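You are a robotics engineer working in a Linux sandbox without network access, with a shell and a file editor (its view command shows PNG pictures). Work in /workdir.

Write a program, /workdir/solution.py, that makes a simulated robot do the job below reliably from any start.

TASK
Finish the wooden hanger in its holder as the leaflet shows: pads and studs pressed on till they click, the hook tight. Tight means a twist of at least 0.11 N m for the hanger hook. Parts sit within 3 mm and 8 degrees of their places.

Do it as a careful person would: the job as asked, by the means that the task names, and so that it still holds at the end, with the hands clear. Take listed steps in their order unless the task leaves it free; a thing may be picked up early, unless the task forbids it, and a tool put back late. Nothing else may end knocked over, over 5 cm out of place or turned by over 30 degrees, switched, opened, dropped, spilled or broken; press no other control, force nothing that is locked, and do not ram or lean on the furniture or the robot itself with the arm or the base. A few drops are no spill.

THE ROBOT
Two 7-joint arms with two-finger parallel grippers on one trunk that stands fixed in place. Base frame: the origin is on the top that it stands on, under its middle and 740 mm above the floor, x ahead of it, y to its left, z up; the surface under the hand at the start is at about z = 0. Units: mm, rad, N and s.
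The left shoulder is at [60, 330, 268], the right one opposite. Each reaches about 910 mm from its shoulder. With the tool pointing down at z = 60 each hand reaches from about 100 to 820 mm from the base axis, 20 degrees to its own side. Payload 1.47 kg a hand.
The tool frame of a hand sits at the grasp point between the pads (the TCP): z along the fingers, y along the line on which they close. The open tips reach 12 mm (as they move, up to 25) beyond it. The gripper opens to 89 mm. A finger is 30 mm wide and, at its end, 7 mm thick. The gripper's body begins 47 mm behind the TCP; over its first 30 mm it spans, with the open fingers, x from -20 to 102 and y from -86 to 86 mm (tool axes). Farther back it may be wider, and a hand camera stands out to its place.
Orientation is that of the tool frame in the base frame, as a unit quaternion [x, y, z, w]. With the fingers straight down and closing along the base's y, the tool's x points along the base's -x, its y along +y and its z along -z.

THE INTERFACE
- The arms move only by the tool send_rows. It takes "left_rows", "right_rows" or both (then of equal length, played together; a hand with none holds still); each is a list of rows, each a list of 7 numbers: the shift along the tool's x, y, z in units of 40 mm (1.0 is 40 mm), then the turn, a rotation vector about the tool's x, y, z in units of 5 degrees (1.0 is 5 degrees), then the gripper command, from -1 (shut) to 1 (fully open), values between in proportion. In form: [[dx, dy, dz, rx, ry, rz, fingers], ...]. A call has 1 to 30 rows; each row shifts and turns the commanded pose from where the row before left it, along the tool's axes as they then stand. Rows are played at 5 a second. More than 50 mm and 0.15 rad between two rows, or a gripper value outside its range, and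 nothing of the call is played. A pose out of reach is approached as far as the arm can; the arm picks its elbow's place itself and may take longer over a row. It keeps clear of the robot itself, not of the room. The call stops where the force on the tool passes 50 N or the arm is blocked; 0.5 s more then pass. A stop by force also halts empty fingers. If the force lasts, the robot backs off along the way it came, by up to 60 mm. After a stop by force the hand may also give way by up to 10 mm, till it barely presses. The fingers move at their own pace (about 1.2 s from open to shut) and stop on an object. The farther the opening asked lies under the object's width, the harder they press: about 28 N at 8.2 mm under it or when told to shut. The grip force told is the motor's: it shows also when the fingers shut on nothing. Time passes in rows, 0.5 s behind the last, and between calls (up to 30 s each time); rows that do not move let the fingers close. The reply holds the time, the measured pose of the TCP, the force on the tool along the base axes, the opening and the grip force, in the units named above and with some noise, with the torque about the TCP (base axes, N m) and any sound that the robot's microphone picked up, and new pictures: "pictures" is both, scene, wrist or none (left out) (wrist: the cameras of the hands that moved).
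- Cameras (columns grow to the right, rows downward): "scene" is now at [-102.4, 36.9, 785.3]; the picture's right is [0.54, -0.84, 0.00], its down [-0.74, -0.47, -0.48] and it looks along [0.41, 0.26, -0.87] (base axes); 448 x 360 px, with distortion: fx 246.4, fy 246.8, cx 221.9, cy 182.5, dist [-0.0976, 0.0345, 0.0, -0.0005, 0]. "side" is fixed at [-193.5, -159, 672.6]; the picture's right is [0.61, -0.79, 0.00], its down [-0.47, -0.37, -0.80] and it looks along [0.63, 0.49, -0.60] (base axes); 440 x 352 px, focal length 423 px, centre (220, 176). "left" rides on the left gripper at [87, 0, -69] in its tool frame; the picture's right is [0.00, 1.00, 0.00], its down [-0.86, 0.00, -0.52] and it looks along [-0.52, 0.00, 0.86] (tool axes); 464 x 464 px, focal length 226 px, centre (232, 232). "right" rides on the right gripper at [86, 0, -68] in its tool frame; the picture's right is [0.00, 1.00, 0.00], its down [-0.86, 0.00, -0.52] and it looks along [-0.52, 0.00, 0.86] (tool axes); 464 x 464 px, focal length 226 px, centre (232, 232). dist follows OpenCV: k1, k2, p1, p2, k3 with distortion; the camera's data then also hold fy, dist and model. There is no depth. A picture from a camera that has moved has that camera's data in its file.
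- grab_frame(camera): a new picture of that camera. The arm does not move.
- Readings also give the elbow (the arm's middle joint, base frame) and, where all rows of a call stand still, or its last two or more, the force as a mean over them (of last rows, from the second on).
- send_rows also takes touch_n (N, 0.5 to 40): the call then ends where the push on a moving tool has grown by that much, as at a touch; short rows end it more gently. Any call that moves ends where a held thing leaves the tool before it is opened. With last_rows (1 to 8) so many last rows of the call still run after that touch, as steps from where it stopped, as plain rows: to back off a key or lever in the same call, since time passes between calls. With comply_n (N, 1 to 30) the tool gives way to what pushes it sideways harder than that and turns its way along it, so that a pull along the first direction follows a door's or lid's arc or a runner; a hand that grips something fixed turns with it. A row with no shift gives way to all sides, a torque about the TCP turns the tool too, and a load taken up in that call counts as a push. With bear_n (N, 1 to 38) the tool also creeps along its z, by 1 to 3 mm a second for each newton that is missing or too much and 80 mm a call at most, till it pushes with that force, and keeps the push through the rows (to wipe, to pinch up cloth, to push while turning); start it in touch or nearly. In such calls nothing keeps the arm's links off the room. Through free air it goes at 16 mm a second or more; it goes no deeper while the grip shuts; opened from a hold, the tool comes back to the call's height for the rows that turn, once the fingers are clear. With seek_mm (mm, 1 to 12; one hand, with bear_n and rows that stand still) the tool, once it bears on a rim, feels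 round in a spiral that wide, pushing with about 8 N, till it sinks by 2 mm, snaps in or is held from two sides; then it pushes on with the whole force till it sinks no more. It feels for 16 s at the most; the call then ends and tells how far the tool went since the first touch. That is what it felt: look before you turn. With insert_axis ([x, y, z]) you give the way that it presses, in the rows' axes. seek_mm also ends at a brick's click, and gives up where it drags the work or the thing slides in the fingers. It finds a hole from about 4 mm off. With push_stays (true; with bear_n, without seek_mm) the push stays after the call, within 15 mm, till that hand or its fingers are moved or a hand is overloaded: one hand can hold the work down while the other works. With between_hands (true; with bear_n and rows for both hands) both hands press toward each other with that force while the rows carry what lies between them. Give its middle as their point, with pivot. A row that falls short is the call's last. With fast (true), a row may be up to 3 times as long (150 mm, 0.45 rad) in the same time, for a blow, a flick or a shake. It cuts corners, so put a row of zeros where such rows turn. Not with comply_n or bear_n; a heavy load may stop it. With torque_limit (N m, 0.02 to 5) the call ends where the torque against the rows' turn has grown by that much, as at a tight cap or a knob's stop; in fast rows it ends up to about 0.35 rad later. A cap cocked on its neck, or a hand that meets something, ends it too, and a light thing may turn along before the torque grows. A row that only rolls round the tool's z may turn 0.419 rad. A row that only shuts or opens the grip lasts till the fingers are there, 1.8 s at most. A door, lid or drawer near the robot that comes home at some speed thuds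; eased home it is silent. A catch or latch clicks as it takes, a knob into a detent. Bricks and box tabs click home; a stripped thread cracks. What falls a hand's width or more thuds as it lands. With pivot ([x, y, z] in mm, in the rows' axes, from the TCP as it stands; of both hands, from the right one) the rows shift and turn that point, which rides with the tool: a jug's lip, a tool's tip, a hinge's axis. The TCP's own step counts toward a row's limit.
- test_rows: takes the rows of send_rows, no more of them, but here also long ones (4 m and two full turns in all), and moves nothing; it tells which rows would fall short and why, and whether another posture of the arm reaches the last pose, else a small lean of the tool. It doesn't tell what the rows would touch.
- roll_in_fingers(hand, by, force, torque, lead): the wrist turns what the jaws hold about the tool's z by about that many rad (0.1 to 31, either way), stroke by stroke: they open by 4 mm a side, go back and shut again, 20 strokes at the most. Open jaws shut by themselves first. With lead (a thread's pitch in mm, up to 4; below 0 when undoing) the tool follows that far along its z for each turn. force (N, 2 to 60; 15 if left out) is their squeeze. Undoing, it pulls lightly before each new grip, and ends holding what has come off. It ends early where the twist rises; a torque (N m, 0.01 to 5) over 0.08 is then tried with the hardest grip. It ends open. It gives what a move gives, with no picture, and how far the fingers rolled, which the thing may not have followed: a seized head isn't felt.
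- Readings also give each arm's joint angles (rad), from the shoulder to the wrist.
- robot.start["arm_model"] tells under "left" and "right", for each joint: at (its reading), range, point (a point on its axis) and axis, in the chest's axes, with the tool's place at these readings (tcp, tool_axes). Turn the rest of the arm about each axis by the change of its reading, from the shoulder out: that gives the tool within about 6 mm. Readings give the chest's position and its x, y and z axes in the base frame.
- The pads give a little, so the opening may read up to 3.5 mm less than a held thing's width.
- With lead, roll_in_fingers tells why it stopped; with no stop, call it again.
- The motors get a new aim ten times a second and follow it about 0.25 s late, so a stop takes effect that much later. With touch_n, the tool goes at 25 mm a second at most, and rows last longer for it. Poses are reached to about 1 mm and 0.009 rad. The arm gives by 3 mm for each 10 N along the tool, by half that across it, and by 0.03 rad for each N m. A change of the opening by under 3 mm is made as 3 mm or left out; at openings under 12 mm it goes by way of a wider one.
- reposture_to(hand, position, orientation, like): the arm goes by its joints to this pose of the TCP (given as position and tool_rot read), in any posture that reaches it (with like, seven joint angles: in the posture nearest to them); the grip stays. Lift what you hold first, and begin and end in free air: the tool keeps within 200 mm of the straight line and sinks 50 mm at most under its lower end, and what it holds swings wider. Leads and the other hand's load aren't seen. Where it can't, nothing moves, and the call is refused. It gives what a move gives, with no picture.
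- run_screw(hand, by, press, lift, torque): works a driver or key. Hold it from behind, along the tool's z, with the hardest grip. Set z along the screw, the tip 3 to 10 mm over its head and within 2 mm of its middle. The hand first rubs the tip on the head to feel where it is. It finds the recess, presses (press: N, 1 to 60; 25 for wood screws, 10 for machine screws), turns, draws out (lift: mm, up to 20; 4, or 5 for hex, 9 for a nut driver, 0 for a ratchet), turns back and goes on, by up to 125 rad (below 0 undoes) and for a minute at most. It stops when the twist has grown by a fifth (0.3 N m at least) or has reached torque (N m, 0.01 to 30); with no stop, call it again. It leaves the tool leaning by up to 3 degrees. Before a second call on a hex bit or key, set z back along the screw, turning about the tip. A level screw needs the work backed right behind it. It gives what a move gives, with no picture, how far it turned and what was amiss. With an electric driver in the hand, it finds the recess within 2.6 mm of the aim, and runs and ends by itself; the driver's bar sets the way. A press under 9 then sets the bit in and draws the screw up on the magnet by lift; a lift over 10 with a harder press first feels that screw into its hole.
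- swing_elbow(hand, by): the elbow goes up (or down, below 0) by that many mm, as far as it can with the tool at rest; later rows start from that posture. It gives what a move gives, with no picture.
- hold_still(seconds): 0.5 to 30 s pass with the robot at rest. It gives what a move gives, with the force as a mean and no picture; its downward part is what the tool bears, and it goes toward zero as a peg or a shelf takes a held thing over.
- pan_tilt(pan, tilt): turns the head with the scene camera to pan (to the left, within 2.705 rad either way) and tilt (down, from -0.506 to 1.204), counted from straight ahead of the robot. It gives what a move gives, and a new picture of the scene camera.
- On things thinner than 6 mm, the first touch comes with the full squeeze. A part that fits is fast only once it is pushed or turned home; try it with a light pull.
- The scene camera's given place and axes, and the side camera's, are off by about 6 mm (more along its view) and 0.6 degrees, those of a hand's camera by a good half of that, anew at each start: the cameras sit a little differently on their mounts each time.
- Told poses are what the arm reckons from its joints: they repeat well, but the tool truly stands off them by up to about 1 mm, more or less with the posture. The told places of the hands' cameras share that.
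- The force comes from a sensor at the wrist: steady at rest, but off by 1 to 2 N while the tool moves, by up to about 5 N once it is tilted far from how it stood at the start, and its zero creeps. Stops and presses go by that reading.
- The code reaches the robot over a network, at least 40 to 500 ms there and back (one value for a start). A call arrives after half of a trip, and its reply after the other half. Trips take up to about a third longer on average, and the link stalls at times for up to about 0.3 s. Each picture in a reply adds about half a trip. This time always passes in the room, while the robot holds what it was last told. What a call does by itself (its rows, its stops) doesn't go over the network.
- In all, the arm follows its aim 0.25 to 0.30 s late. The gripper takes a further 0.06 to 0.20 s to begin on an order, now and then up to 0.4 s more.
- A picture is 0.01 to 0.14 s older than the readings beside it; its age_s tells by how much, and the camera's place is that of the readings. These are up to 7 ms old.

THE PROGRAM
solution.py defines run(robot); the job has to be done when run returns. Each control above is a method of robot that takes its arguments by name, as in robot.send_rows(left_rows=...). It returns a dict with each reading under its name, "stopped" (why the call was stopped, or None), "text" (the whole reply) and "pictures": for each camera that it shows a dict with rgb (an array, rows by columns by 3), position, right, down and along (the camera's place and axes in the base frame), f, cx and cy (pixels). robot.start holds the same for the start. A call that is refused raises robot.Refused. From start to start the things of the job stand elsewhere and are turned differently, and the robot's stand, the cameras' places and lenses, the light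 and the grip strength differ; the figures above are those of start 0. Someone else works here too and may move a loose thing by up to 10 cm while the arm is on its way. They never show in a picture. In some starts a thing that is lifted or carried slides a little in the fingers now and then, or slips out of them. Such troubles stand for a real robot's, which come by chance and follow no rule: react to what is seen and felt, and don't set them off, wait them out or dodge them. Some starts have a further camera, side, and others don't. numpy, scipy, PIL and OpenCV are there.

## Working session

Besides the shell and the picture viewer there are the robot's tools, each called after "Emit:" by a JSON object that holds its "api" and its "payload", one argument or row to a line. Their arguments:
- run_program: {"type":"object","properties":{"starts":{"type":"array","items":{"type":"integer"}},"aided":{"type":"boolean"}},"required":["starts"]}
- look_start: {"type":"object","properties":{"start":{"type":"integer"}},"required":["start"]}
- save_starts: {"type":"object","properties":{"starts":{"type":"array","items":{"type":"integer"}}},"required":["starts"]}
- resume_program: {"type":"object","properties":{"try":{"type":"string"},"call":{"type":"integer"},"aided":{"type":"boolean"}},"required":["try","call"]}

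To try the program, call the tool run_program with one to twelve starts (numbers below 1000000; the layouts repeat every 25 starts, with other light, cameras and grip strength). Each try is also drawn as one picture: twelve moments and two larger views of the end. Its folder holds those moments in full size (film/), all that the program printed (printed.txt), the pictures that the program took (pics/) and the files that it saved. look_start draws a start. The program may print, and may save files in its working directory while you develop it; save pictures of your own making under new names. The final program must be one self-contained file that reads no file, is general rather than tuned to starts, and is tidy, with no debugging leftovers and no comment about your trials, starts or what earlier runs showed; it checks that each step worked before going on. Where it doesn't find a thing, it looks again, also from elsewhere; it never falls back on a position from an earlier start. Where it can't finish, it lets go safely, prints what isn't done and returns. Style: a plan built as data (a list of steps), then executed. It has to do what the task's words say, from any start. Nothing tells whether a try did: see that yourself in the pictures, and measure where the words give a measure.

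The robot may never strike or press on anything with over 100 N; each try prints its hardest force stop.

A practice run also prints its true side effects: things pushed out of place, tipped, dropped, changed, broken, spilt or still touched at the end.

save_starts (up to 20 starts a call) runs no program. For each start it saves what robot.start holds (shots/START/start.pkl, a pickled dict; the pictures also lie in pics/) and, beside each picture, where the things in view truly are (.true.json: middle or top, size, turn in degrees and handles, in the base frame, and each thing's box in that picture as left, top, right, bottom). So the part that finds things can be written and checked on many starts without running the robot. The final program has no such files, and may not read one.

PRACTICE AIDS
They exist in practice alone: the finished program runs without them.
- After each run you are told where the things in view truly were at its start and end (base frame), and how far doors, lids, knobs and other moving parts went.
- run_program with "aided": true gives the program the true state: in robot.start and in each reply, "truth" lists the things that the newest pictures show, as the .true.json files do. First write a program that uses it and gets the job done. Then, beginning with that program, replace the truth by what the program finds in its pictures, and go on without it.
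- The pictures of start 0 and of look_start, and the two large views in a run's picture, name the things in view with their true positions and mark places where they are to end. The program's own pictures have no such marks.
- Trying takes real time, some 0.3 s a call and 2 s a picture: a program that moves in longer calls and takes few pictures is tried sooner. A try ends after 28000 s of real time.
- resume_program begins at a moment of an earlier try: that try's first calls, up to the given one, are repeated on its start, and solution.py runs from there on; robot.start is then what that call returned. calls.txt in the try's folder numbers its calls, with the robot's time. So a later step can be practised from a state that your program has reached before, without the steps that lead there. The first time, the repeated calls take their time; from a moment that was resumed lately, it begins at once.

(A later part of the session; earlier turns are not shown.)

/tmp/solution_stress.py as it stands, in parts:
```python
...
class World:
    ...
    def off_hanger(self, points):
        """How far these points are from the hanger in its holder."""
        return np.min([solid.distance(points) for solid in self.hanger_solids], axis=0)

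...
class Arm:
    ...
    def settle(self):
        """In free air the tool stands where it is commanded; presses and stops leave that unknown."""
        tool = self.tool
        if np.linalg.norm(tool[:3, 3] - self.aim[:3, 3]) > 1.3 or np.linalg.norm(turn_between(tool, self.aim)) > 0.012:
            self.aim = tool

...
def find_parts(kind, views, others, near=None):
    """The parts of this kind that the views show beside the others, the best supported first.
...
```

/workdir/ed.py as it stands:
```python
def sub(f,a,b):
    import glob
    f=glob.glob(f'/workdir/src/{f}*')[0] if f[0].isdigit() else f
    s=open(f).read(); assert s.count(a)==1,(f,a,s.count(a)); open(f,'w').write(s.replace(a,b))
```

```bash
cd /workdir && cat > e.py <<'E'
from ed import sub
sub('70','''        Less support is asked of a single view, and of a part at the holder, which may lie askew.
        """
        for seen in find_parts(part.kind, views, [other for other in self.world.parts if other is not part], near):
            lenient = len(views) == 1 or self.world.off_hanger(seen.corners).min() < 3
            if seen.support > part.kind.sure * (0.88 if lenient else 1) and np.linalg.norm(seen.middle - part.middle) < 250:
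                return seen
        return None
''','''        Less support is asked of a single view, and of a part on the holder, which may lie askew.
        """
        found = find_parts(part.kind, views, [other for other in self.world.parts if other is not part], near)
        least = part.kind.sure * (0.9 if len(views) == 1 or part.raised else 1)
        return next((seen for seen in found if seen.support > least and np.linalg.norm(seen.middle - part.middle) < 250), None)
''')
sub('60','''        except self.robot.Refused:
            return False
        self.aim = goal
        self.settle()
        return True
''','''        except self.robot.Refused:
            return
        self.aim = goal
        self.settle()
''')
E
python3 e.py; grep -h "torq" runs/03*/log.txt | grep -o " o [0-9.]*" | sort | uniq -c | tr '\n' ' '; echo; grep -h TIGHT runs/03*/log.txt | awk '{print $3,$4}' | sort -n | tr '\n' ';'; echo; grep -n "short left" -B2 runs/035_start59/log.txt | grep -v "short left" | cut -c1-150 | head -20; grep -n "REACH" -B3 -A6 runs/035_start59/log.txt | grep -v "short left"| sed 's/  */ /g; s/\.0,/,/g' | cut -c1-140 | head -24; python3 -m pyflakes --version; awk 'length>130' src/*.py | wc -l
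```

```text
      3  o 3.6       3  o 3.8       6  o 3.9      29  o 4.0       8  o 4.1       1  o 4.2 
0.2 -0.2;0.2 -1.4;0.2 -2.7;0.2 0.1;0.2 0.2;0.21 -0.4;0.21 -0.5;0.21 0.4;0.21 0.4;0.22 -0.1;0.22 -0.5;0.22 -0.9;0.22 -1.1;0.22 -1.1;0.23 -0.3;0.23 -1.5;0.23 -1.5;0.23 0.1;0.23 0.2;0.23 0.5;0.24 -0.3;0.24 -0.7;0.24 -1.9;0.24 0.4;0.25 -0.2;0.25 -0.4;0.25 -0.5;0.25 -1.4;0.25 -2.7;0.26 -0.4;0.26 0.3;0.27 -0.2;0.27 -1.1;0.28 -2.1;0.29 0.2;
145- see [115, 116] True pad upright [147.1 294.5  94.4] 0.88  ([149.0, 295.0, 15.0], -86.0, 0)
146-t=1448.5 left SHIFT pad r116b-17z33y21p38 w 42 60 -> r308b-27z33y12p38 [310. 195.  75.]
155-  reposture left True r300b-17z400y21p-0
--
165- see [115, 116] True pad upright [147.1 294.5  94.4] 0.88  ([149.0, 295.0, 15.0], -86.0, 0)
166-t=1459.7 left SHIFT pad r114b-17z33y22p30 w 42 60 -> r306b-27z33y12p30 [310. 195.  75.]
175-  reposture left True r300b-17z400y22p0
--
193- see [119, 120] True pad upright [149.  295.8  94.6] 0.89  ([149.0, 295.0, 15.0], -86.0, 0)
194-t=1503.9 left SHIFT pad r117b-16z31y-159p-52 w 42 60 -> r302b-29z31y59p-52 [345. 195. -60.]
209- see [119, 120] True pad upright [149. 295.8 94.6] 0.89 ([149, 295, 15.0], -86, 0)
210-t=1522.9 left SHIFT pad r113b-19z32y12p30 w 48 66 -> r301b-27z32y16p30 [310. 195. 90.]
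211- see [119, 120, 121] True pad upright [148.3 295.3 94.2] 0.9 ([149, 295, 15.0], -86, 0)
212: REACH r112b-19z87y12p30 [-0.1 -0.5 0.4 3. 0.3 1.1 -0.1]
213- touc2.5 [-0.1 -1. 24.1] F [-0.2 0.2 0.9] o 42.5 
214- see [122, 123] True pad inverted [274.3 200.5 81.1] 0.9 
215-t=1569.8 left TURN pad r254b-33z27y114p-60 w 36 58 -> r270b-36z31y111p30 [275. 160. 75.]
216- see [122, 123, 124] True pad inverted [275.6 199.4 81.1] 0.89 
217- see [125, 126] True pad on end [273.9 159.7 75.9] 0.89 ([276, 161, 21.0], -110, 90)
218-t=1621.2 left TURN pad r280b-41z27y117p-60 w 36 58 -> r294b-43z31y118p30 [275. 125. 75.]
10
python3.13: No module named pyflakes
```

```bash
cd /workdir && ls && cat build.sh && wc -l src/*.py && cat src/00_head.py src/10_shapes.py src/15_parts.py
```

```text
build.sh
cal.py
dev.py
e.py
e1.py
e2.py
e3.py
e4.py
e5.py
e6.py
e7.py
e8.py
e9.py
ed.py
exp_base.py
hts.py
kin0.py
last.sh
layouts.py
lib.py
mc.py
mc2.py
mont.py
offs.py
p1.txt
p2.txt
pert.py
pics
plantest.py
r2.py
rect.py
runs
sfm.py
sfm0.pkl
shots
show_truth.py
sm.py
sn.py
snaps.py
solution.py
src
src_bak_022
src_bak_032
start0
stress.py
t.py
t1.py
t2.py
t3.py
t4.py
t5.py
t6.py
t7.py
t8.py
t9.py
tail.py
truthlib.py
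v
why.py
wm.py
#!/bin/bash
cd /workdir; if [ "$1" = final ]; then cat src/*.py > solution.py; elif [ "$1" = stress ]; then cat src/*.py dev.py stress.py > solution.py; else cat src/*.py dev.py > solution.py; fi; python3 solution.py
   80 src/00_head.py
  142 src/10_shapes.py
  215 src/15_parts.py
   83 src/30_world.py
  173 src/40_kinematics.py
  130 src/50_planner.py
  175 src/60_arm.py
  367 src/65_vision.py
  158 src/70_eyes.py
  332 src/80_job.py
 1855 total
"""Finishes the wooden hanger: studs, pads, size ring and hook, in the leaflet's order.

Lengths are in mm, angles in rad, forces in N. A pose is a 4 x 4 matrix in the base frame.
"""
import itertools
from dataclasses import dataclass, field, replace
from typing import Callable

import cv2
import numpy as np
from scipy import ndimage
from scipy.spatial import ConvexHull
from scipy.spatial.transform import Rotation

DEG = np.pi / 180
UP = np.array([0.0, 0.0, 1.0])


class Trouble(Exception):
    """Something did not work out; the step may be tried afresh."""


class Failure(Exception):
    """A step cannot be finished."""


# ---------------------------------------------------------------- poses

def pose(place=(0, 0, 0), turn=(0, 0, 0)):
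    """Pose from a place and a rotation vector."""
    result = np.eye(4)
    result[:3, :3] = cv2.Rodrigues(np.array(turn, float))[0]
    result[:3, 3] = place
    return result


def flat_pose(x, y, yaw):
    return pose((x, y, 0), (0, 0, yaw))


def moved(frame, shift):
    """The pose, or the poses, shifted along the base axes."""
    result = np.array(frame, float)
    result[..., :3, 3] += shift
    return result


def apply(frame, points):
    return np.asarray(points, float) @ np.swapaxes(frame[..., :3, :3], -1, -2) + frame[..., None, :3, 3]


def inverse(frame):
    return np.linalg.inv(frame)


def unit(vector):
    return vector / np.maximum(np.linalg.norm(vector, axis=-1, keepdims=True), 1e-9)


def heading(yaw):
    return np.array([np.cos(yaw), np.sin(yaw), 0.0])


def azimuth(vector):
    return np.arctan2(vector[1], vector[0])


def wrap(angle):
    return (angle + np.pi) % (2 * np.pi) - np.pi


def turn_between(first, second):
    """Rotation vector from one pose to another, in the axes of the first."""
    return Rotation.from_matrix(np.swapaxes(first[..., :3, :3], -1, -2) @ second[..., :3, :3]).as_rotvec()


def tool_pose(place, yaw, pitch=0.0):
    """Fingers down, the camera's side toward yaw; pitch leans the wrist toward the camera's side."""
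    return pose(place, (0, 0, yaw)) @ pose(turn=(np.pi, 0, 0)) @ pose(turn=(0, -pitch, 0))


# ---------------------------------------------------------------- shapes

BEVELS = unit(np.array([way for way in itertools.product((-1.0, 0.0, 1.0), repeat=3) if any(way) and way[2] >= 0]))


class Solid:
    """A convex body. A shape is a list of them."""

    def __init__(self, corners):
        hull = ConvexHull(corners)
        self.corners = hull.points[hull.vertices]
        self.normals = np.unique(np.vstack([hull.equations[:, :3], BEVELS]).round(4), axis=0)
        self.offsets = (self.corners @ self.normals.T).max(0)
        self.middle = (self.corners.min(0) + self.corners.max(0)) / 2
        self.half = self.corners.max(0) - self.middle
        faces = hull.equations[:, :3]
        self.creases = [hull.points[np.delete(hull.simplices[face], corner)]
                        for (face, corner), other in np.ndenumerate(hull.neighbors)
                        if face < other and faces[face] @ faces[other] < 0.82]

    def distance(self, points):
        return (points @ self.normals.T - self.offsets).max(-1)

    def cast(self, origin, rays):
        """How far each ray goes until it enters (inf where it misses), and the normal there."""
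        rate = rays @ self.normals.T + 1e-12
        reach = (self.offsets - self.normals @ origin) / rate
        entries = np.where(rate < 0, reach, -np.inf)
        entry, leaving = entries.max(1), np.where(rate > 0, reach, np.inf).min(1)
        return np.where((entry > 0) & (entry < leaving), entry, np.inf), self.normals[entries.argmax(1)]


def cast(shape, origin, rays):
    depth, normals = np.full(len(rays), np.inf), np.zeros((len(rays), 3))
    for solid in shape:
        reach, facing = solid.cast(origin, rays)
        nearer = reach < depth
        depth[nearer], normals[nearer] = reach[nearer], facing[nearer]
    return depth, normals


def placed(shape, frame):
    return [Solid(apply(frame, solid.corners)) for solid in shape]


def corners_of(shape):
    return np.vstack([solid.corners for solid in shape])


def grounded(corners):
    """The body round these corners, with all that lies under it."""
    return Solid(np.vstack([corners, corners * (1, 1, 0) - 20 * UP]))


def box(xs, ys, zs):
    return Solid(list(itertools.product(xs, ys, zs)))


def lathe(*profile, at=(0, 0)):
    """Round body from (height, radius) pairs."""
    return Solid([(*at, z) + radius * heading(k * np.pi / 10) for z, radius in profile for k in range(20)])


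def wire(path, radius):
    """Bent rod along (x, z) points."""
    path = np.array([(x, 0, z) for x, z in path], float)
    across = np.cross(unit(np.gradient(path, axis=0)), (0, 1, 0))
    rims = [[point + radius * (np.cos(a) * side + (0, np.sin(a), 0)) for a in np.arange(12) * np.pi / 6]
            for point, side in zip(path, across)]
    return [Solid(first + second) for first, second in zip(rims, rims[1:])]


def plank(outline, side=1):
    """Piece of the hanger's board from (x, z) points."""
    return Solid([(side * x, y, z) for x, z in outline for y in (-6, 6)])


# The hanger's frame: x along it to the robot's right, y away from the robot, the origin on the table.
BOARD = [plank([(-20, 79), (20, 79), (20, 106), (16, 110), (-16, 110), (-20, 106)])] + [
    plank(outline, side) for side in (-1, 1) for outline in (
        [(100, 12), (150, 12), (150, 46), (146, 50), (100, 50)],
        [(100, 25), (100, 50), (77, 78), (55, 78), (55, 55.4)],
        [(55, 55.4), (55, 78), (20, 106), (20, 79)])]
PINS = [lathe((110, 4.5), (126, 4.5)), lathe((126, 3), (138, 3))] + [
    lathe((z, 2.5), (z + 7, 2.5), at=(side * x, 0)) for side in (-1, 1) for x, z in ((67, 78), (124, 50))]
PLATE_TOP, JAWS_TOP = 12.0, 50.0
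HOLDER = [box((-160, 160), (-35, 35), (0, PLATE_TOP))] + [
    box((-70, 70), (6.5 * side, 22.5 * side), (PLATE_TOP, JAWS_TOP)) for side in (-1, 1)]
HANGER = BOARD + PINS + HOLDER

# The leaflet's frame: like the hanger's, from the middle of its lower edge. What lies behind it is kept out of.
LEAFLET = [Solid([(x, y, z) for x in (-210, 210) for y, z in ((0, 2), (4, 0), (139, 265), (143, 263))])]
BEHIND_LEAFLET = [Solid(apply(flat_pose(0, 185, yaw), box((-900, 900), (0, 600), (0, 1200)).corners)) for yaw in (-0.2, 0.2)]


def robot_shape(feet, mast, margin=0):
    """The arms' feet with their plugs, and the mast of the head."""
    foot = [lathe((0, 67 + margin), (330, 67 + margin)), box((-115, 0), (-30, 30), (0, 70))]
    return [solid for place in feet for solid in placed(foot, pose(place))] + [lathe((0, 90), (900, 90), at=mast[:2])]


# ---------------------------------------------------------------- the hand

WIDE_OPEN = 88.8


def tip_reach(opening):
    """How far the fingertips reach beyond the TCP: they swing out as they close."""
    return np.sqrt(55 ** 2 - (opening / 2 - 8.9) ** 2) - 30.04


def balls(xs, ys, zs, radius):
    return [(*place, radius) for place in itertools.product(xs, ys, zs)]


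def hand_balls(opening):
    """Balls (x, y, z, radius) in the tool frame that cover the hand, its camera and the flange."""
    tip, half = tip_reach(opening), opening / 2
    cover = balls((-13, 0, 13), np.linspace(-40, 40, 6), (-58, -74), 15)
    cover += balls((-15, 15), np.linspace(-33, 33, 4), (-95, -120, -145), 24)
    cover += balls((-41,), (0,), (-95, -112), 24) + balls((0,), (-38, 38), (-172,), 18)
    cover += balls((0,), (0,), (-165, -185), 42) + balls((0,), (0,), (-220, -255), 50)
    cover += [(94, 0, -84, 24), (70, 0, -102, 12), (55, 0, -112, 12), (42, 0, -120, 12)]
    for side in (-1, 1):
        cover += balls(np.linspace(-14, 14, 6), (side * (half + 3.5),), tip - np.linspace(2, 44, 7), 4)
        cover += balls((-6, 6), (side * (half + 8),), tip - np.linspace(14, 44, 4), 6)
        knuckle = np.linspace((0, side * (half + 8), tip - 50), (0, side * (47 + 0.36 * opening), -44 - 0.3 * opening), 4)
        cover += [(*place, 11) for place in knuckle] + balls((-7, 7), (side * (0.6 * half + 10),), (tip - 58,), 12)
    return np.array(cover)


def hand_shape(opening):
    """What the hand hides in its own camera's pictures."""
    tip, half = tip_reach(opening), opening / 2
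    shape = [box((-28, 28), (-54, 54), (-110, -46))]
    for side in (-1, 1):
        shape.append(box((-17, 17), (side * (half - 1), side * (half + 12)), (tip - 62, tip + 1)))
        shape.append(Solid([(x, side * y, z) for x in (-10, 10) for y, z in (
            (half + 16, tip - 36), (half, tip - 40), (8, -50), (58 + 0.36 * opening, -36 - 0.3 * opening), (50, -95))]))
    return shape


# ---------------------------------------------------------------- the parts and the ways to grip them

FIT, TURN, SHIFT = range(3)


@dataclass(eq=False)
class Grip:
    """One way to take a resting part: to fit it, to turn it onto another face or only to shift it."""
    purpose: int
    tool: np.ndarray        # tool pose in the frame of the part's place on the table
    width: float            # of the part between the fingers
    opening: float          # of the fingers on their way down
    cost: float = 0.0
    slack: float = 3.0      # by how much the opening may differ from the width in a good grip
    rest_after: str = None
    tool_after: np.ndarray = None


@dataclass(eq=False)
class Kind:
    """A part's frame has its origin in the middle of its foot, with z up when it is fitted."""
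    name: str
    count: int
    colour: str
    sure: float             # the support from which it counts as seen
    shape: list
    symmetry: int           # number of turns about z that leave it the same
    seat: float             # the height of its foot when it is fitted
    rests: dict             # how it can rest: its pose in the frame of its place on the table
    grips: dict = field(default_factory=dict)

    @property
    def height(self):
        return corners_of(self.shape)[:, 2].max()

    @property
    def radius(self):
        return np.linalg.norm(np.ptp(corners_of(self.shape), axis=0)) / 2 + 4

    def overhang(self, rest):
        """The solids that have to hang past the table's edge for it to rest that way."""
        return [solid for solid in self.shape if apply(self.rests[rest], solid.corners)[:, 2].min() < -3]

    def on_table(self, rest):
        return [solid for solid in self.shape if solid not in self.overhang(rest)]

    def allow(self, rest, grips, rest_after=None, rise=0.0):
        """Adds grips that turn it into the rest after, or set it down that much higher and let it settle into it."""
        rest_after = rest_after or rest
        motion = pose(rise * UP) if rise else self.rests[rest_after] @ inverse(self.rests[rest])
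        turns = Part(self, rest, np.eye(4)).symmetry if grips[0].purpose == TURN else 1
        for turned in (flat_pose(0, 0, k * 2 * np.pi / turns) for k in range(turns)):
            self.grips.setdefault(rest, []).extend(
                replace(grip, tool=turned @ grip.tool, rest_after=rest_after, tool_after=motion @ grip.tool) for grip in grips)


@dataclass(eq=False)
class Part:
    kind: Kind
    rest: str
    place: np.ndarray
    support: float = 0.0    # how well the pictures bear it out
    doubtful: bool = False  # whether they bear out another way to lie about as well
    views: list = field(default_factory=list)       # close views since it was last touched
    stops: list = field(default_factory=list)       # where it has been set down
    fitted: bool = False

    @property
    def pose(self):
        return self.place @ self.kind.rests[self.rest]

    @property
    def corners(self):
        return apply(self.pose, corners_of(self.kind.shape))

    @property
    def middle(self):
        return np.array([*self.place[:2, 3], (self.place[2, 3] + self.corners[:, 2].max()) / 2])

    @property
    def raised(self):
        return self.place[2, 3] > 1

    @property
    def symmetry(self):
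        """The number of turns on the table that leave it the same."""
        if abs(self.kind.rests[self.rest][2, 2]) > 0.9:
            return self.kind.symmetry
        return 2 if len(self.kind.shape) == 1 else 1

    def overlaps(self, other):
        return np.linalg.norm((self.place - other.place)[:2, 3]) < 0.7 * self.kind.radius

    def lies_like(self, other, tolerance=20 * DEG):
        return self.rest == other.rest and abs(turn_between(other.place, self.turned_like(other.place))[2]) < tolerance

    def turned_like(self, place):
        """Its place, turned as near to the given one as its symmetry allows."""
        pitch = 2 * np.pi / self.symmetry
        yaw = turn_between(self.place, place)[2]
        return self.place @ flat_pose(0, 0, yaw if self.symmetry > 2 else pitch * round(yaw / pitch))


def lying(length, height, roll=0.0, droop=0.0):
    """On its side, the foot toward +x."""
    return pose((length / 2, 0, height), (0, -np.pi / 2 - droop, 0)) @ pose(turn=(0, 0, roll))


def inverted(length):
    return pose((0, 0, length), (0, np.pi, 0))


def from_above(yaws, tips, width, gaps=(10, 5)):
    """Square grips on an upright part, with the fingertips at that height."""
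    return [Grip(FIT, tool_pose((0, 0, tips + tip_reach(width)), yaw * DEG), width, width + 2 * gap, 10 / gap)
            for yaw in yaws for gap in gaps]


def pinches(point, yaws, width, cost=0.0, slack=3.0, tips=1.5, overlap=1.0):
    """Grips that are good enough to shift a part: the fingers overlap a point of it by so much or more."""
    grips = []
    for pitch, offset in itertools.product(PINCH_PITCHES, PINCH_OFFSETS):
        depth = (point[2] - tips) / (abs(np.sin(pitch)) + np.cos(pitch))
        tool = tool_pose((offset, 0, 0), 0, pitch) @ pose((np.sign(pitch) * (depth - 15), 0, depth - tip_reach(width)))
        aside, _, ahead = inverse(tool)[:3, 3]
        margin = min(15 - abs(aside), tip_reach(width) - ahead) - overlap
        if margin >= 0:
            awkward = cost + abs(pitch) + abs(aside) / 15 + 1 / (0.5 + margin)
            grips += [Grip(SHIFT, pose(point, (0, 0, yaw * DEG)) @ tool, width, width + 2 * gap, awkward + 10 / gap, slack)
                      for yaw in yaws for gap in (9, 4)]
    return grips


def block_pinches(height, width, length, **fit):
    """Pinches across and along a block; skew ones turn it between the fingers as they close."""
    grips = []
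    for yaw in np.linspace(0, 90, 9):
        span, skew = round(width * np.cos(yaw * DEG) + length * np.sin(yaw * DEG)), min(yaw, 90 - yaw)
        yaws = sorted({yaw, 180 - yaw, 180 + yaw, -yaw % 360})
        grips += pinches((0, 0, height), yaws, span, skew / 10, 3 + (span - min(width, length) if skew else 0), **fit)
    return grips


def quarter_turn(face, width, reach=17.5, pitch=60):
    """Grips from the side that bring the face at x = face to the bottom, with the fingertips just above it."""
    tool = tool_pose((face - reach, 0, 1.5), 0, -pitch * DEG) @ pose((15, 0, -tip_reach(width)))
    return [Grip(TURN, tool, width, width + 2 * gap, 10 / gap) for gap in (11, 7)]


def loop_grips():
    """Grips on a lying hook's loop with the fingertips on the table: across it, or with one finger inside it."""
    across = [Grip(SHIFT, tool_pose((-17, 0, tip_reach(48) - 0.3), yaw), 48, 58, cost=5, slack=4) for yaw in (0, np.pi)]
    return across + [Grip(SHIFT, tool_pose((-17, 0, tip_reach(12)) + 18 * heading(way * DEG), (way + side) * DEG),
                          12, 30, cost=6, slack=6) for way in (135, 160, 180, 200, 225) for side in (-90, 90)]


def wire_pinches(rest):
    """Pinches on a lying hook's wire, where the open fingers miss the rest of it."""
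    path = apply(HOOK.rests[rest], [(x, 0, z) for x, z in HOOK_WIRE])
    shape, grips = placed(HOOK.shape, HOOK.rests[rest]), []
    for start, end in zip(path, path[1:]):
        point, yaw = (start + end) / 2, azimuth(end - start) / DEG
        grips += pinches(point, (yaw, yaw + 180), 8, cost=7, slack=6, tips=max(point[2] - 6, 0))
    tips = np.array([apply(grip.tool, [(x, side * (grip.opening / 2 + y), tip_reach(grip.opening))
                                       for x in range(-15, 16, 5) for side in (-1, 1) for y in (0, 7)]) for grip in grips])
    gaps = np.min([grounded(solid.corners).distance(tips).min(1) for solid in shape], axis=0)
    return [grip for grip, gap in zip(grips, gaps) if gap > 2]


ALL_ROUND = range(0, 360, 15)
PINCH_PITCHES = np.array([0, 8, -8, 15, -15, 23, -23, 30, -30, 38, -38, -45, -52, -58]) * DEG
PINCH_OFFSETS = (0, 5, -5, 11, -11, 13.5, -13.5, 16, -16, 20, -20)

STUD = Kind("stud", 2, "pale", sure=0.72, symmetry=24, seat=78,
            shape=[lathe((0, 7.5), (9, 7.5), (13, 5.2)), lathe((13, 5.2), (16, 5.2)), lathe((16, 5.2), (19, 8), (23, 8), (25, 6))],
            rests={"upright": pose(), "lying": lying(25, 7.5, droop=-1.5 * DEG), "inverted": inverted(25)})
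STUD.allow("upright", from_above(ALL_ROUND, 5, 16) + pinches((0, 0, 9), ALL_ROUND, 16))
STUD.allow("lying", quarter_turn(12.5, 16), "upright")
STUD.allow("lying", block_pinches(8, 16, 25))
STUD.allow("inverted", quarter_turn(8, 16), "lying")
STUD.allow("inverted", pinches((0, 0, 18), ALL_ROUND, 16))

PAD = Kind("pad", 2, "pink", sure=0.6, symmetry=2, seat=38,
           shape=[Solid([(x, side * y, z) for x in (-21, 21) for side in (-1, 1) for y, z in ((18, 12), (18, 24), (12, 30))]),
                  box((-21, 21), (7, 18), (0, 12)), box((-21, 21), (-18, -7), (0, 12))],
           rests={"upright": pose(), "on end": lying(30, 21), "on side": lying(30, 18, np.pi / 2), "inverted": inverted(30)})
PAD.allow("upright", from_above((0, 180), 8, 36))
PAD.allow("on end", quarter_turn(15, 36), "upright")
PAD.allow("on side", quarter_turn(15, 42), "upright")
PAD.allow("inverted", quarter_turn(21, 36), "on end")
for pad_rest, pad_width, pad_length in (("upright", 36, 42), ("inverted", 36, 42), ("on end", 36, 30), ("on side", 42, 30)):
    PAD.allow(pad_rest, block_pinches(18, pad_width, pad_length, tips=5, overlap=-5))

RING = Kind("size ring", 1, "yellow", sure=0.55, symmetry=24, seat=110, shape=[lathe((0, 11), (16, 11))],
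            rests={"upright": pose(), "lying": lying(16, 11)})
RING.allow("upright", from_above(ALL_ROUND, 3, 22) + pinches((0, 0, 11), ALL_ROUND, 22))
RING.allow("lying", quarter_turn(8, 22, reach=16), "upright")
RING.allow("lying", block_pinches(11, 22, 16))

# The hook's loop is closed on its +x side. It lies flat with its nut past the table's edge, or propped on the holder.
HOOK_WIRE = [(0, 18), (0, 29)] + [(22 * np.cos(a), 58 + 22 * np.sin(a)) for a in np.linspace(-38, 193, 11) * DEG]
HOOK = Kind("hook", 1, "chrome", sure=0.55, symmetry=1, seat=126,
            shape=[lathe((0, 11), (4, 11)), lathe((4, 8), (15, 8), (19, 2.5))] + wire(HOOK_WIRE, 2),
            rests={"upright": pose()} | {
                f"{way} {side}": lying(82, height, roll * DEG, droop * DEG) for side, roll in (("left", 90), ("right", -90))
                for way, height, droop in (("lying", 10.9, 6.5), ("flat", 2, 0), ("propped", 11, -2))})
HOOK.allow("upright", from_above((0, 180), 40, 4, gaps=(18, 10)) + pinches((0, 0, 72), (0, 180), 4, tips=45))
NUT_PINCHES = pinches((36, 0, 11), (0, 180), 22)
for hook_side in ("left", "right"):
    HOOK.allow(f"lying {hook_side}", quarter_turn(41, 16, reach=15, pitch=63), "upright")
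    HOOK.allow(f"lying {hook_side}", NUT_PINCHES + loop_grips() + wire_pinches(f"lying {hook_side}"))
    HOOK.allow(f"propped {hook_side}", NUT_PINCHES + wire_pinches(f"propped {hook_side}"), f"lying {hook_side}", rise=0.5)
    HOOK.allow(f"flat {hook_side}", loop_grips(), f"lying {hook_side}", rise=9)
```

```bash
cd /workdir && cat src/30_world.py src/40_kinematics.py src/50_planner.py
```

```text
# ---------------------------------------------------------------- what is known of the table

CELL = 5.0
GRID = np.stack(np.meshgrid(np.arange(-250, 800, CELL), np.arange(-400, 950, CELL), [0.0], indexing="ij"), -1)[:, :, 0]
UNSEEN_HEIGHT = 280.0


def on_grid(values, points):
    """Looks up a map over the table at these points."""
    cells = np.rint((points[..., :2] - GRID[0, 0, :2]) / CELL)
    cells = np.clip(cells, 0, np.array(values.shape) - 1).astype(int)
    return values[cells[..., 0], cells[..., 1]]


class World:
    """At first only the table round the arm's foot is known, and the hands have to keep high."""

    def __init__(self, foot, other_foot, mast):
        self.robot_solids = robot_shape((foot, other_foot), mast)
        self.robot_berth = robot_shape((foot, other_foot), mast, margin=12)     # what the robot keeps its hands out of
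        self.hanger = None
        self.hanger_solids, self.leaflet_solids, self.kept_out = [], [], []
        self.parts = []
        self.table = (np.linalg.norm(GRID - foot, axis=2) < 300) & (GRID[..., 0] > foot[0])
        self.heights = np.full(GRID.shape[:2], UNSEEN_HEIGHT)

    def set_hanger(self, frame):
        self.hanger = frame
        self.hanger_solids = [grounded(apply(frame, solid.corners)) for solid in HANGER]

    def set_leaflet(self, frame):
        self.leaflet_solids = [grounded(apply(frame, corners_of(LEAFLET)))]
        self.kept_out = placed(BEHIND_LEAFLET, frame)

    def set_table(self, table):
        """Where no bare table was seen, something is taken to stand."""
        self.table = table
        self.heights = np.clip(3 * (CELL * ndimage.distance_transform_edt(~table) - 12), 0, UNSEEN_HEIGHT)

    def missing(self, kind):
        return kind.count - sum(part.kind is kind for part in self.parts)

    def off_hanger(self, points):
        """How far these points are from the hanger in its holder."""
        return np.min([solid.distance(points) for solid in self.hanger_solids], axis=0)

    def lets_rest(self, part, slack):
        """Whether something bears the part, it is not inside the hanger, and the table ends where it would reach under its top."""
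        gap = self.off_hanger(part.corners + 3 * UP).min()
        borne = gap < slack if "propped" in part.rest else not part.raised or self.off_hanger(part.place[:3, 3]) < slack
        sunk = any(on_grid(self.table, apply(part.pose, [solid.middle]))[0] for solid in part.kind.overhang(part.rest))
        return borne and not sunk and gap > -slack

    def screens(self):
        """The large things that hide parts."""
        return self.robot_solids + self.hanger_solids + self.leaflet_solids

    def obstacles(self, without=()):
        parts = [grounded(part.corners) for part in self.parts if part not in without]
        return self.hanger_solids + self.leaflet_solids + self.kept_out + parts

    def clearance(self, points, radii, solids, most=10.0):
        """The gaps, up to most, from each row of balls to each of these solids and, last, to the ground."""
        radii = np.broadcast_to(radii, points.shape[:2])
        gaps = np.full((len(points), len(solids) + 1), most)
        gaps[:, -1] = np.minimum(most, 4 * (points[..., 2] - radii + 5 - on_grid(self.heights, points)).min(1))
        low, high = (points - radii[..., None]).min(1), (points + radii[..., None]).max(1)
        for solid, gap in zip(solids, gaps.T):
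            rows = np.flatnonzero((np.maximum(low - solid.middle, solid.middle - high) < solid.half + most).all(1))
            near = np.nonzero((np.abs(points[rows] - solid.middle) - solid.half).max(2) < radii[rows] + most)
            near = rows[near[0]], near[1]
            np.minimum.at(gap, near[0], solid.distance(points[near]) - radii[near])
        return gaps

    def free_spots(self, part):
        """Points on the bare table with room round them for this part and the fingers."""
        room = 35 + part.kind.height / 2
        inside = CELL * ndimage.distance_transform_edt(self.table) > room + 15
        spots = GRID[::7, ::7][inside[::7, ::7]]
        gaps = np.min([solid.distance(spots) for solid in self.obstacles([part]) + self.robot_solids], axis=0)
        return spots[gaps > room]


# ---------------------------------------------------------------- the arm's reach

ARM_RADII = np.array([75, 70, 70, 72, 78])
JOINT_MARGINS = np.array([0.2, 0.2, 0.2, 0.015, 0.2, 0.2])
MOST_ROLL = 2.9             # of the last joint
SAFE_HEIGHT = 330.0
EASY_RADIUS = 260.0


class Chain:
    """Kinematics of one arm, for many postures at once.

    A stance gives a tool pose by its radius and bearing from the arm's foot, its height,
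    its yaw counted from that bearing, and its pitch.
    """

    def __init__(self, model, chest):
        self.rest = np.array(model["at"])
        self.low, self.high = np.array(model["range"]).T
        self.points = apply(chest, model["point"])
        self.axes = unit(np.array(model["axis"]) @ chest[:3, :3].T)
        self.foot = self.points[0] * (1, 1, 0)
        self.tool = chest @ pose(model["tcp"], Rotation.from_matrix(np.array(model["tool_axes"]).T).as_rotvec())
        self.missed = []        # poses that the arm did not get to, though they seemed in reach
        self.twists = np.zeros((7, 4, 4))
        for twist, axis, point in zip(self.twists, self.axes, self.points):
            twist[:3, :3] = np.cross(np.eye(3), axis)
            twist[:3, 3] = -twist[:3, :3] @ point

    def stances(self, tools):
        x, y, z = np.moveaxis(tools[..., :3, 3] - self.foot, -1, 0)
        bearing = np.arctan2(y, x)
        yaw = np.arctan2(tools[..., 0, 1], -tools[..., 1, 1])
        pitch = np.arctan2(-tools[..., 2, 0], -tools[..., 2, 2])
        return np.stack([np.hypot(x, y), bearing, z, wrap(yaw - bearing), pitch], -1)

    def tools(self, stances):
        radius, bearing, z, yaw, pitch = np.reshape(stances, (-1, 5)).T
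        tools = np.tile(np.eye(4), (len(z), 1, 1))
        tools[:, :3, :3] = Rotation.from_euler("ZXY", np.c_[bearing + yaw, np.full(len(z), np.pi), -pitch]).as_matrix()
        tools[:, :3, 3] = self.foot + np.c_[radius * np.cos(bearing), radius * np.sin(bearing), z]
        return tools.reshape(*np.shape(stances)[:-1], 4, 4)

    def high_above(self, tool):
        """A pose, about over this one, where the arm has room to change its posture."""
        _, bearing, _, yaw, _ = self.stances(tool)
        return self.tools(np.array([300, bearing, SAFE_HEIGHT + 70, np.clip(yaw, -2.8, 2.8), 0]))

    def effort(self, tool, tools):
        """A rough measure of how far the arm has to go from one pose to others."""
        return np.linalg.norm((self.stances(tools) - self.stances(tool)) * (0.003, 1, 0.003, 0.4, 0.6), axis=-1)

    def forward(self, angles):
        """Tool poses, and a point on each joint's axis with its direction."""
        frame = np.eye(4)
        points, axes = [], []
        for change, twist, point, axis in zip((angles - self.rest).T, self.twists, self.points, self.axes):
            change = change[:, None, None]
            frame = frame @ (np.eye(4) + np.sin(change) * twist + (1 - np.cos(change)) * (twist @ twist))
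            points.append(frame[:, :3, :3] @ point + frame[:, :3, 3])
            axes.append(frame[:, :3, :3] @ axis)
        return frame @ self.tool, np.stack(points, 1), np.stack(axes, 1)

    def solve(self, goals, angles, rounds, most_roll=MOST_ROLL):
        """Postures near the given ones that reach the goals, and how far they missed in the last round.

        Where a joint can turn no further, the others stand in for it.
        """
        low, high = np.r_[self.low[:6], -most_roll], np.r_[self.high[:6], most_roll]
        for _ in range(rounds):
            tools, points, axes = self.forward(angles)
            turn = Rotation.from_matrix(goals[:, :3, :3] @ np.swapaxes(tools[:, :3, :3], 1, 2)).as_rotvec()
            error = np.hstack([(goals[:, :3, 3] - tools[:, :3, 3]) / 250, turn])
            slope = np.concatenate([np.cross(axes, tools[:, None, :3, 3] - points) / 250, axes], 2)
            for _ in range(2):
                step = (slope @ np.linalg.solve(np.swapaxes(slope, 1, 2) @ slope + 1e-3 * np.eye(6), error[..., None]))[..., 0]
                slope[np.where(step > 0, angles >= high, angles <= low)] = 0
            step /= np.maximum(1, np.abs(step).max(1, keepdims=True) / 0.4)
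            angles = np.clip(angles + step, low, high)
        return angles, 250 * np.linalg.norm(error, axis=1)

    def postures(self, tools):
        """The elbow-up postures for these tool poses, and which of them are in reach."""
        goals = self.stances(tools)
        sense = np.sign(self.axes[0, 2])
        angles = np.tile([0, -0.55, 0, 2.55, 0, 1.15, 0], (len(goals), 1))
        angles[:, 0], angles[:, 6] = sense * goals[:, 1], -sense * np.clip(goals[:, 3], -2.9, 2.9)
        starts = self.stances(self.forward(angles)[0])
        for share in np.linspace(0.2, 1, 5):
            angles, _ = self.solve(self.tools(starts + share * (goals - starts)), angles, 2)
        angles, miss = self.solve(tools, angles, 5)
        return angles, miss < 0.5

    def elbow_swing(self, angles):
        """How far the arm's plane leans to the side."""
        points = self.forward(angles)[1]
        return np.abs(np.arcsin(unit(np.cross(points[:, 3] - points[:, 0], points[:, 5] - points[:, 0]))[:, 2]))

    def links(self, angles):
        """Middles of the balls that cover the arm from the elbow to the wrist."""
        points = self.forward(angles)[1]
        return np.linspace(points[:, 3], points[:, 5], len(ARM_RADII), axis=1)


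class Space:
    """Where an arm can go among the things on the table, with these balls (tool frame) for its hand and load."""

    def __init__(self, chain, world, without=()):
        self.chain, self.world, self.solids = chain, world, world.obstacles(without)

    def hand_gaps(self, tools, cover):
        """A row for each pose, with the gap to each obstacle."""
        return self.world.clearance(apply(tools, cover[:, :3]), cover[:, 3], self.solids + self.world.robot_berth)

    def arm_gaps(self, angles):
        return self.world.clearance(self.chain.links(angles), ARM_RADII, self.solids)

    def ease(self, tools, cover):
        """From 0 to 1 for poses that are barely to easily reached; below 0 for those that are not."""
        chain, ease = self.chain, self.hand_gaps(tools, cover).min(1) / 10
        ease = np.minimum(ease, 6 * (MOST_ROLL - np.abs(chain.stances(tools)[:, 3])))
        for missed in chain.missed:
            ease[(np.linalg.norm((tools - missed)[:, :3, 3], axis=1) < 6)
                 & (np.linalg.norm(turn_between(missed, tools), axis=1) < 6 * DEG)] = -1
        for lift in (0, HOVER):
            left = np.flatnonzero(ease > 0)
            if len(left):
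                angles, reached = chain.postures(moved(tools[left], lift * UP))
                slack = (np.minimum(angles - chain.low, chain.high - angles)[:, :6] - JOINT_MARGINS).min(1)
                margins = [ease[left], self.arm_gaps(angles).min(1) / 10, 6 * slack, 4 * (angles[:, 5] - 0.15),
                           4 * (45 * DEG - chain.elbow_swing(angles))]
                ease[left] = np.where(reached, np.min(margins, axis=0), -1)
        return ease

    def routes(self, start, angles, goal, cover, hover=0.0):
        """Clear ways, the lowest first and as a pose for each row, to where the hand can sink by hover to the goal.

        They keep off each obstacle by a margin, or by as much as their ends do.
        """
        over = moved(goal, hover * UP)
        first, last = self.chain.stances(start), self.chain.stances(over)
        lowest = min(first[2], last[2])
        margins = np.minimum(6, self.hand_gaps(np.array([start, over]), cover).min(0)) - 0.5
        for height in [lowest] + [z for z in (110, 150, 190, 240, 290, SAFE_HEIGHT + 40) if z > lowest + 10]:
            ends = [np.array([*end[:2], max(end[2], height), *end[3:]]) for end in (first, last)]
            eased = [np.array([max(end[0], EASY_RADIUS), *end[1:4], 0]) for end in ends]
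            drawn_in = [np.array([EASY_RADIUS, *end[1:]]) for end in eased]
            swerving = [np.add(ends, (0, swerve, 0, 0, 0)) for swerve in (-0.15, 0.15)]
            for middle in ([], [(eased[0] + eased[1]) / 2], eased, drawn_in, *swerving):
                tools = self.between([first, ends[0], *middle, ends[1], last])
                if (self.hand_gaps(tools, cover) > margins).all() and self.followed([*tools, (over + goal) / 2, goal], angles):
                    yield tools

    def between(self, stances):
        steps = [stances[:1]]
        for first, second in zip(stances, stances[1:]):
            change = second - first
            length = np.linalg.norm(change[:3] * (1, max(first[0], second[0]), 1))
            count = np.ceil(max(length / 24, np.hypot(change[1] + change[3], change[4]) / 0.12))
            steps.append(np.linspace(first, second, int(count) + 1)[1:])
        return self.chain.tools(np.vstack(steps))

    def followed(self, tools, angles):
        """Whether the arm, starting from these angles, can follow the poses, stays clear and keeps its wrist bent."""
        track = [angles[None]]
        for tool in tools:
            angles, miss = self.chain.solve(tool[None], track[-1], 4, self.chain.high[6])
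            if miss[0] > 2 or abs(angles[0, 5]) < min(0.15, abs(track[0][0, 5]) - 0.05):
                return False
            track.append(angles)
        return (self.arm_gaps(np.vstack(track)) > np.minimum(0, self.arm_gaps(track[0]) - 1)).all()


# ---------------------------------------------------------------- choosing the next move for a part

HOVER = 55.0


@dataclass
class Move:
    part: Part
    grip: Grip
    target: np.ndarray      # the part's place afterwards: on the table, or its home on the hanger

    @property
    def pick(self):
        return self.part.place @ self.grip.tool

    @property
    def drop(self):
        return self.target @ self.grip.tool_after


def release_opening(kind, grip):
    """The hook's loop has to pass between the fingers that stood it up."""
    return 72 if kind is HOOK and grip.purpose == TURN else grip.width + 20


def loaded_balls(part, grip):
    """Balls that cover the hand with this part in it, even if that slides a little."""
    held = inverse(grip.tool) @ part.kind.rests[part.rest]
    load = [(*apply(held, [solid.middle])[0], np.linalg.norm(solid.half)) for solid in part.kind.shape]
    return np.vstack([hand_balls(grip.width), load, np.add(load, (0, 0, 10, 0))])


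class Planner:
    """Plans for one arm's chain. Parts are left where the chain of the fitting arm can go on with them."""

    def __init__(self, chain, fitter, world):
        self.chain, self.fitter, self.world = chain, fitter, world
        self.failures = []      # grips that did not work out; others are tried first

    def clearing_move(self, part, tool):
        """Shifts another part that is in the way."""
        others = [other for other in self.world.parts if other is not part and not other.fitted]
        for other in sorted(others, key=lambda other: np.linalg.norm(other.middle - part.middle)):
            if self.usable(part, Space(self.chain, self.world, [part, other]), tool, FIT, TURN, SHIFT):
                move = self.next_move(other, tool, away_from=part.middle)
                if move:
                    return move
        return None

    def next_move(self, part, tool, home=None, away_from=None):
        """Fits the part if it can; else turns it, or shifts it to where there is room.

        Without a home it only shifts, and so it does with a part that is not on the table, where it may lie any way.
        """
        space = Space(self.chain, self.world, [part])
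        for purpose in (SHIFT,) if home is None or part.raised else (FIT, TURN, SHIFT):
            moves = []
            for grip in self.usable(part, space, tool, purpose)[:6]:
                targets = self.homes(part, grip, space, home) if purpose == FIT else self.spots(part, grip, space, away_from)
                for target in itertools.islice(targets, 3):
                    moves.append(Move(part, grip, target))
                    if self.can_carry(moves[-1], space, directly=True):
                        return moves[-1]
            for move in moves:
                if self.can_carry(move, space, directly=False):
                    return move
        return None

    def can_carry(self, move, space, directly):
        """Whether a way leads from the pick to the drop, directly or with a change of posture high above."""
        chain, cover = self.chain, loaded_balls(move.part, move.grip)
        lifted = moved(move.pick, HOVER * UP)
        legs = [(lifted, move.drop, HOVER)] if directly else [
            (lifted, chain.high_above(lifted), 0), (chain.high_above(move.drop), move.drop, HOVER)]
        return all(next(space.routes(start, chain.postures(start[None])[0][0], goal, cover, hover), None) is not None
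                   for start, goal, hover in legs)

    @staticmethod
    def grip_ease(space, place, grips):
        ease = np.zeros(len(grips))
        for width, opening in {(grip.width, grip.opening) for grip in grips}:
            alike = [k for k, grip in enumerate(grips) if (grip.width, grip.opening) == (width, opening)]
            tools = place @ np.array([grips[k].tool for k in alike])
            over_table = on_grid(space.world.table, apply(tools, [(0, 0, 20)])[:, 0])
            ease[alike] = over_table * space.ease(tools, np.vstack([hand_balls(opening), hand_balls(width)]))
        return ease

    def usable(self, part, space, tool, *purposes):
        """The grips for these purposes that can be had where the part is, the best first."""
        grips = [grip for grip in part.kind.grips[part.rest] if grip.purpose in purposes]
        if not grips:
            return []
        ease = self.grip_ease(space, part.place, grips)
        costs = np.array([grip.cost + 2 * self.failures.count(grip) for grip in grips]) - 3 * np.sqrt(np.abs(ease))
        costs += 0.3 * self.chain.effort(tool, part.place @ np.array([grip.tool for grip in grips]))
        return [grips[k] for k in np.argsort(costs) if ease[k] > 0]

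    def homes(self, part, grip, space, home):
        """The turns of the part in its home that the hand can bring it to, best with the camera over the nearer end."""
        targets = np.array([home @ flat_pose(0, 0, k * 2 * np.pi / part.kind.symmetry) for k in range(part.kind.symmetry)])
        tools = targets @ grip.tool_after
        ease = space.ease(tools, hand_balls(release_opening(part.kind, grip)))
        outward = unit((home[:3, 3] - self.world.hanger[:3, 3]) * (1, 1, 0))
        costs = 0.2 * self.chain.effort(part.place @ grip.tool, tools) - ease - tools[:, :3, 0] @ outward
        costs -= 10 * np.abs(tools[:, :3, 0] @ home[:3, 0])
        return (targets[k] for k in np.argsort(costs) if ease[k] > 0)

    def spots(self, part, grip, space, away_from):
        """Places on the table, the nearest first, where this grip can leave the part ready for its next move."""
        spots = self.world.free_spots(part)
        radii = np.linalg.norm(spots - self.fitter.foot, axis=1)
        spots = spots[(radii > 230) & (radii < 560)]
        if away_from is not None:
            spots = spots[np.linalg.norm(spots - away_from, axis=1) > 160]
        for stop in part.stops[-2:] if grip.purpose == SHIFT else ():
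            spots = spots[np.linalg.norm(spots - stop, axis=1) > 60]
        ways = np.linalg.norm(spots - part.middle, axis=1) + 0.5 * np.linalg.norm(spots - self.world.hanger[:3, 3], axis=1)
        spots = spots[np.argsort(ways)][:120]
        onward = [other for other in part.kind.grips[grip.rest_after] if other.purpose != SHIFT][::2]
        cover, later = hand_balls(release_opening(part.kind, grip)), Space(self.fitter, self.world, [part])
        for k in range(0, len(spots), 8):
            targets = np.array([pose(spot, (0, 0, yaw * DEG)) for spot in spots[k:k + 8] for yaw in ALL_ROUND])
            tools = targets @ grip.tool_after
            ease = space.ease(tools, cover)
            for index in np.argsort(self.chain.effort(part.place @ grip.tool, tools)):
                if ease[index] > 0.9 and all(
                        self.grip_ease(later, targets[index] @ flat_pose(0, 0, yaw), onward).max() > 0.9 for yaw in (-0.25, 0, 0.25)):
                    yield targets[index]
```

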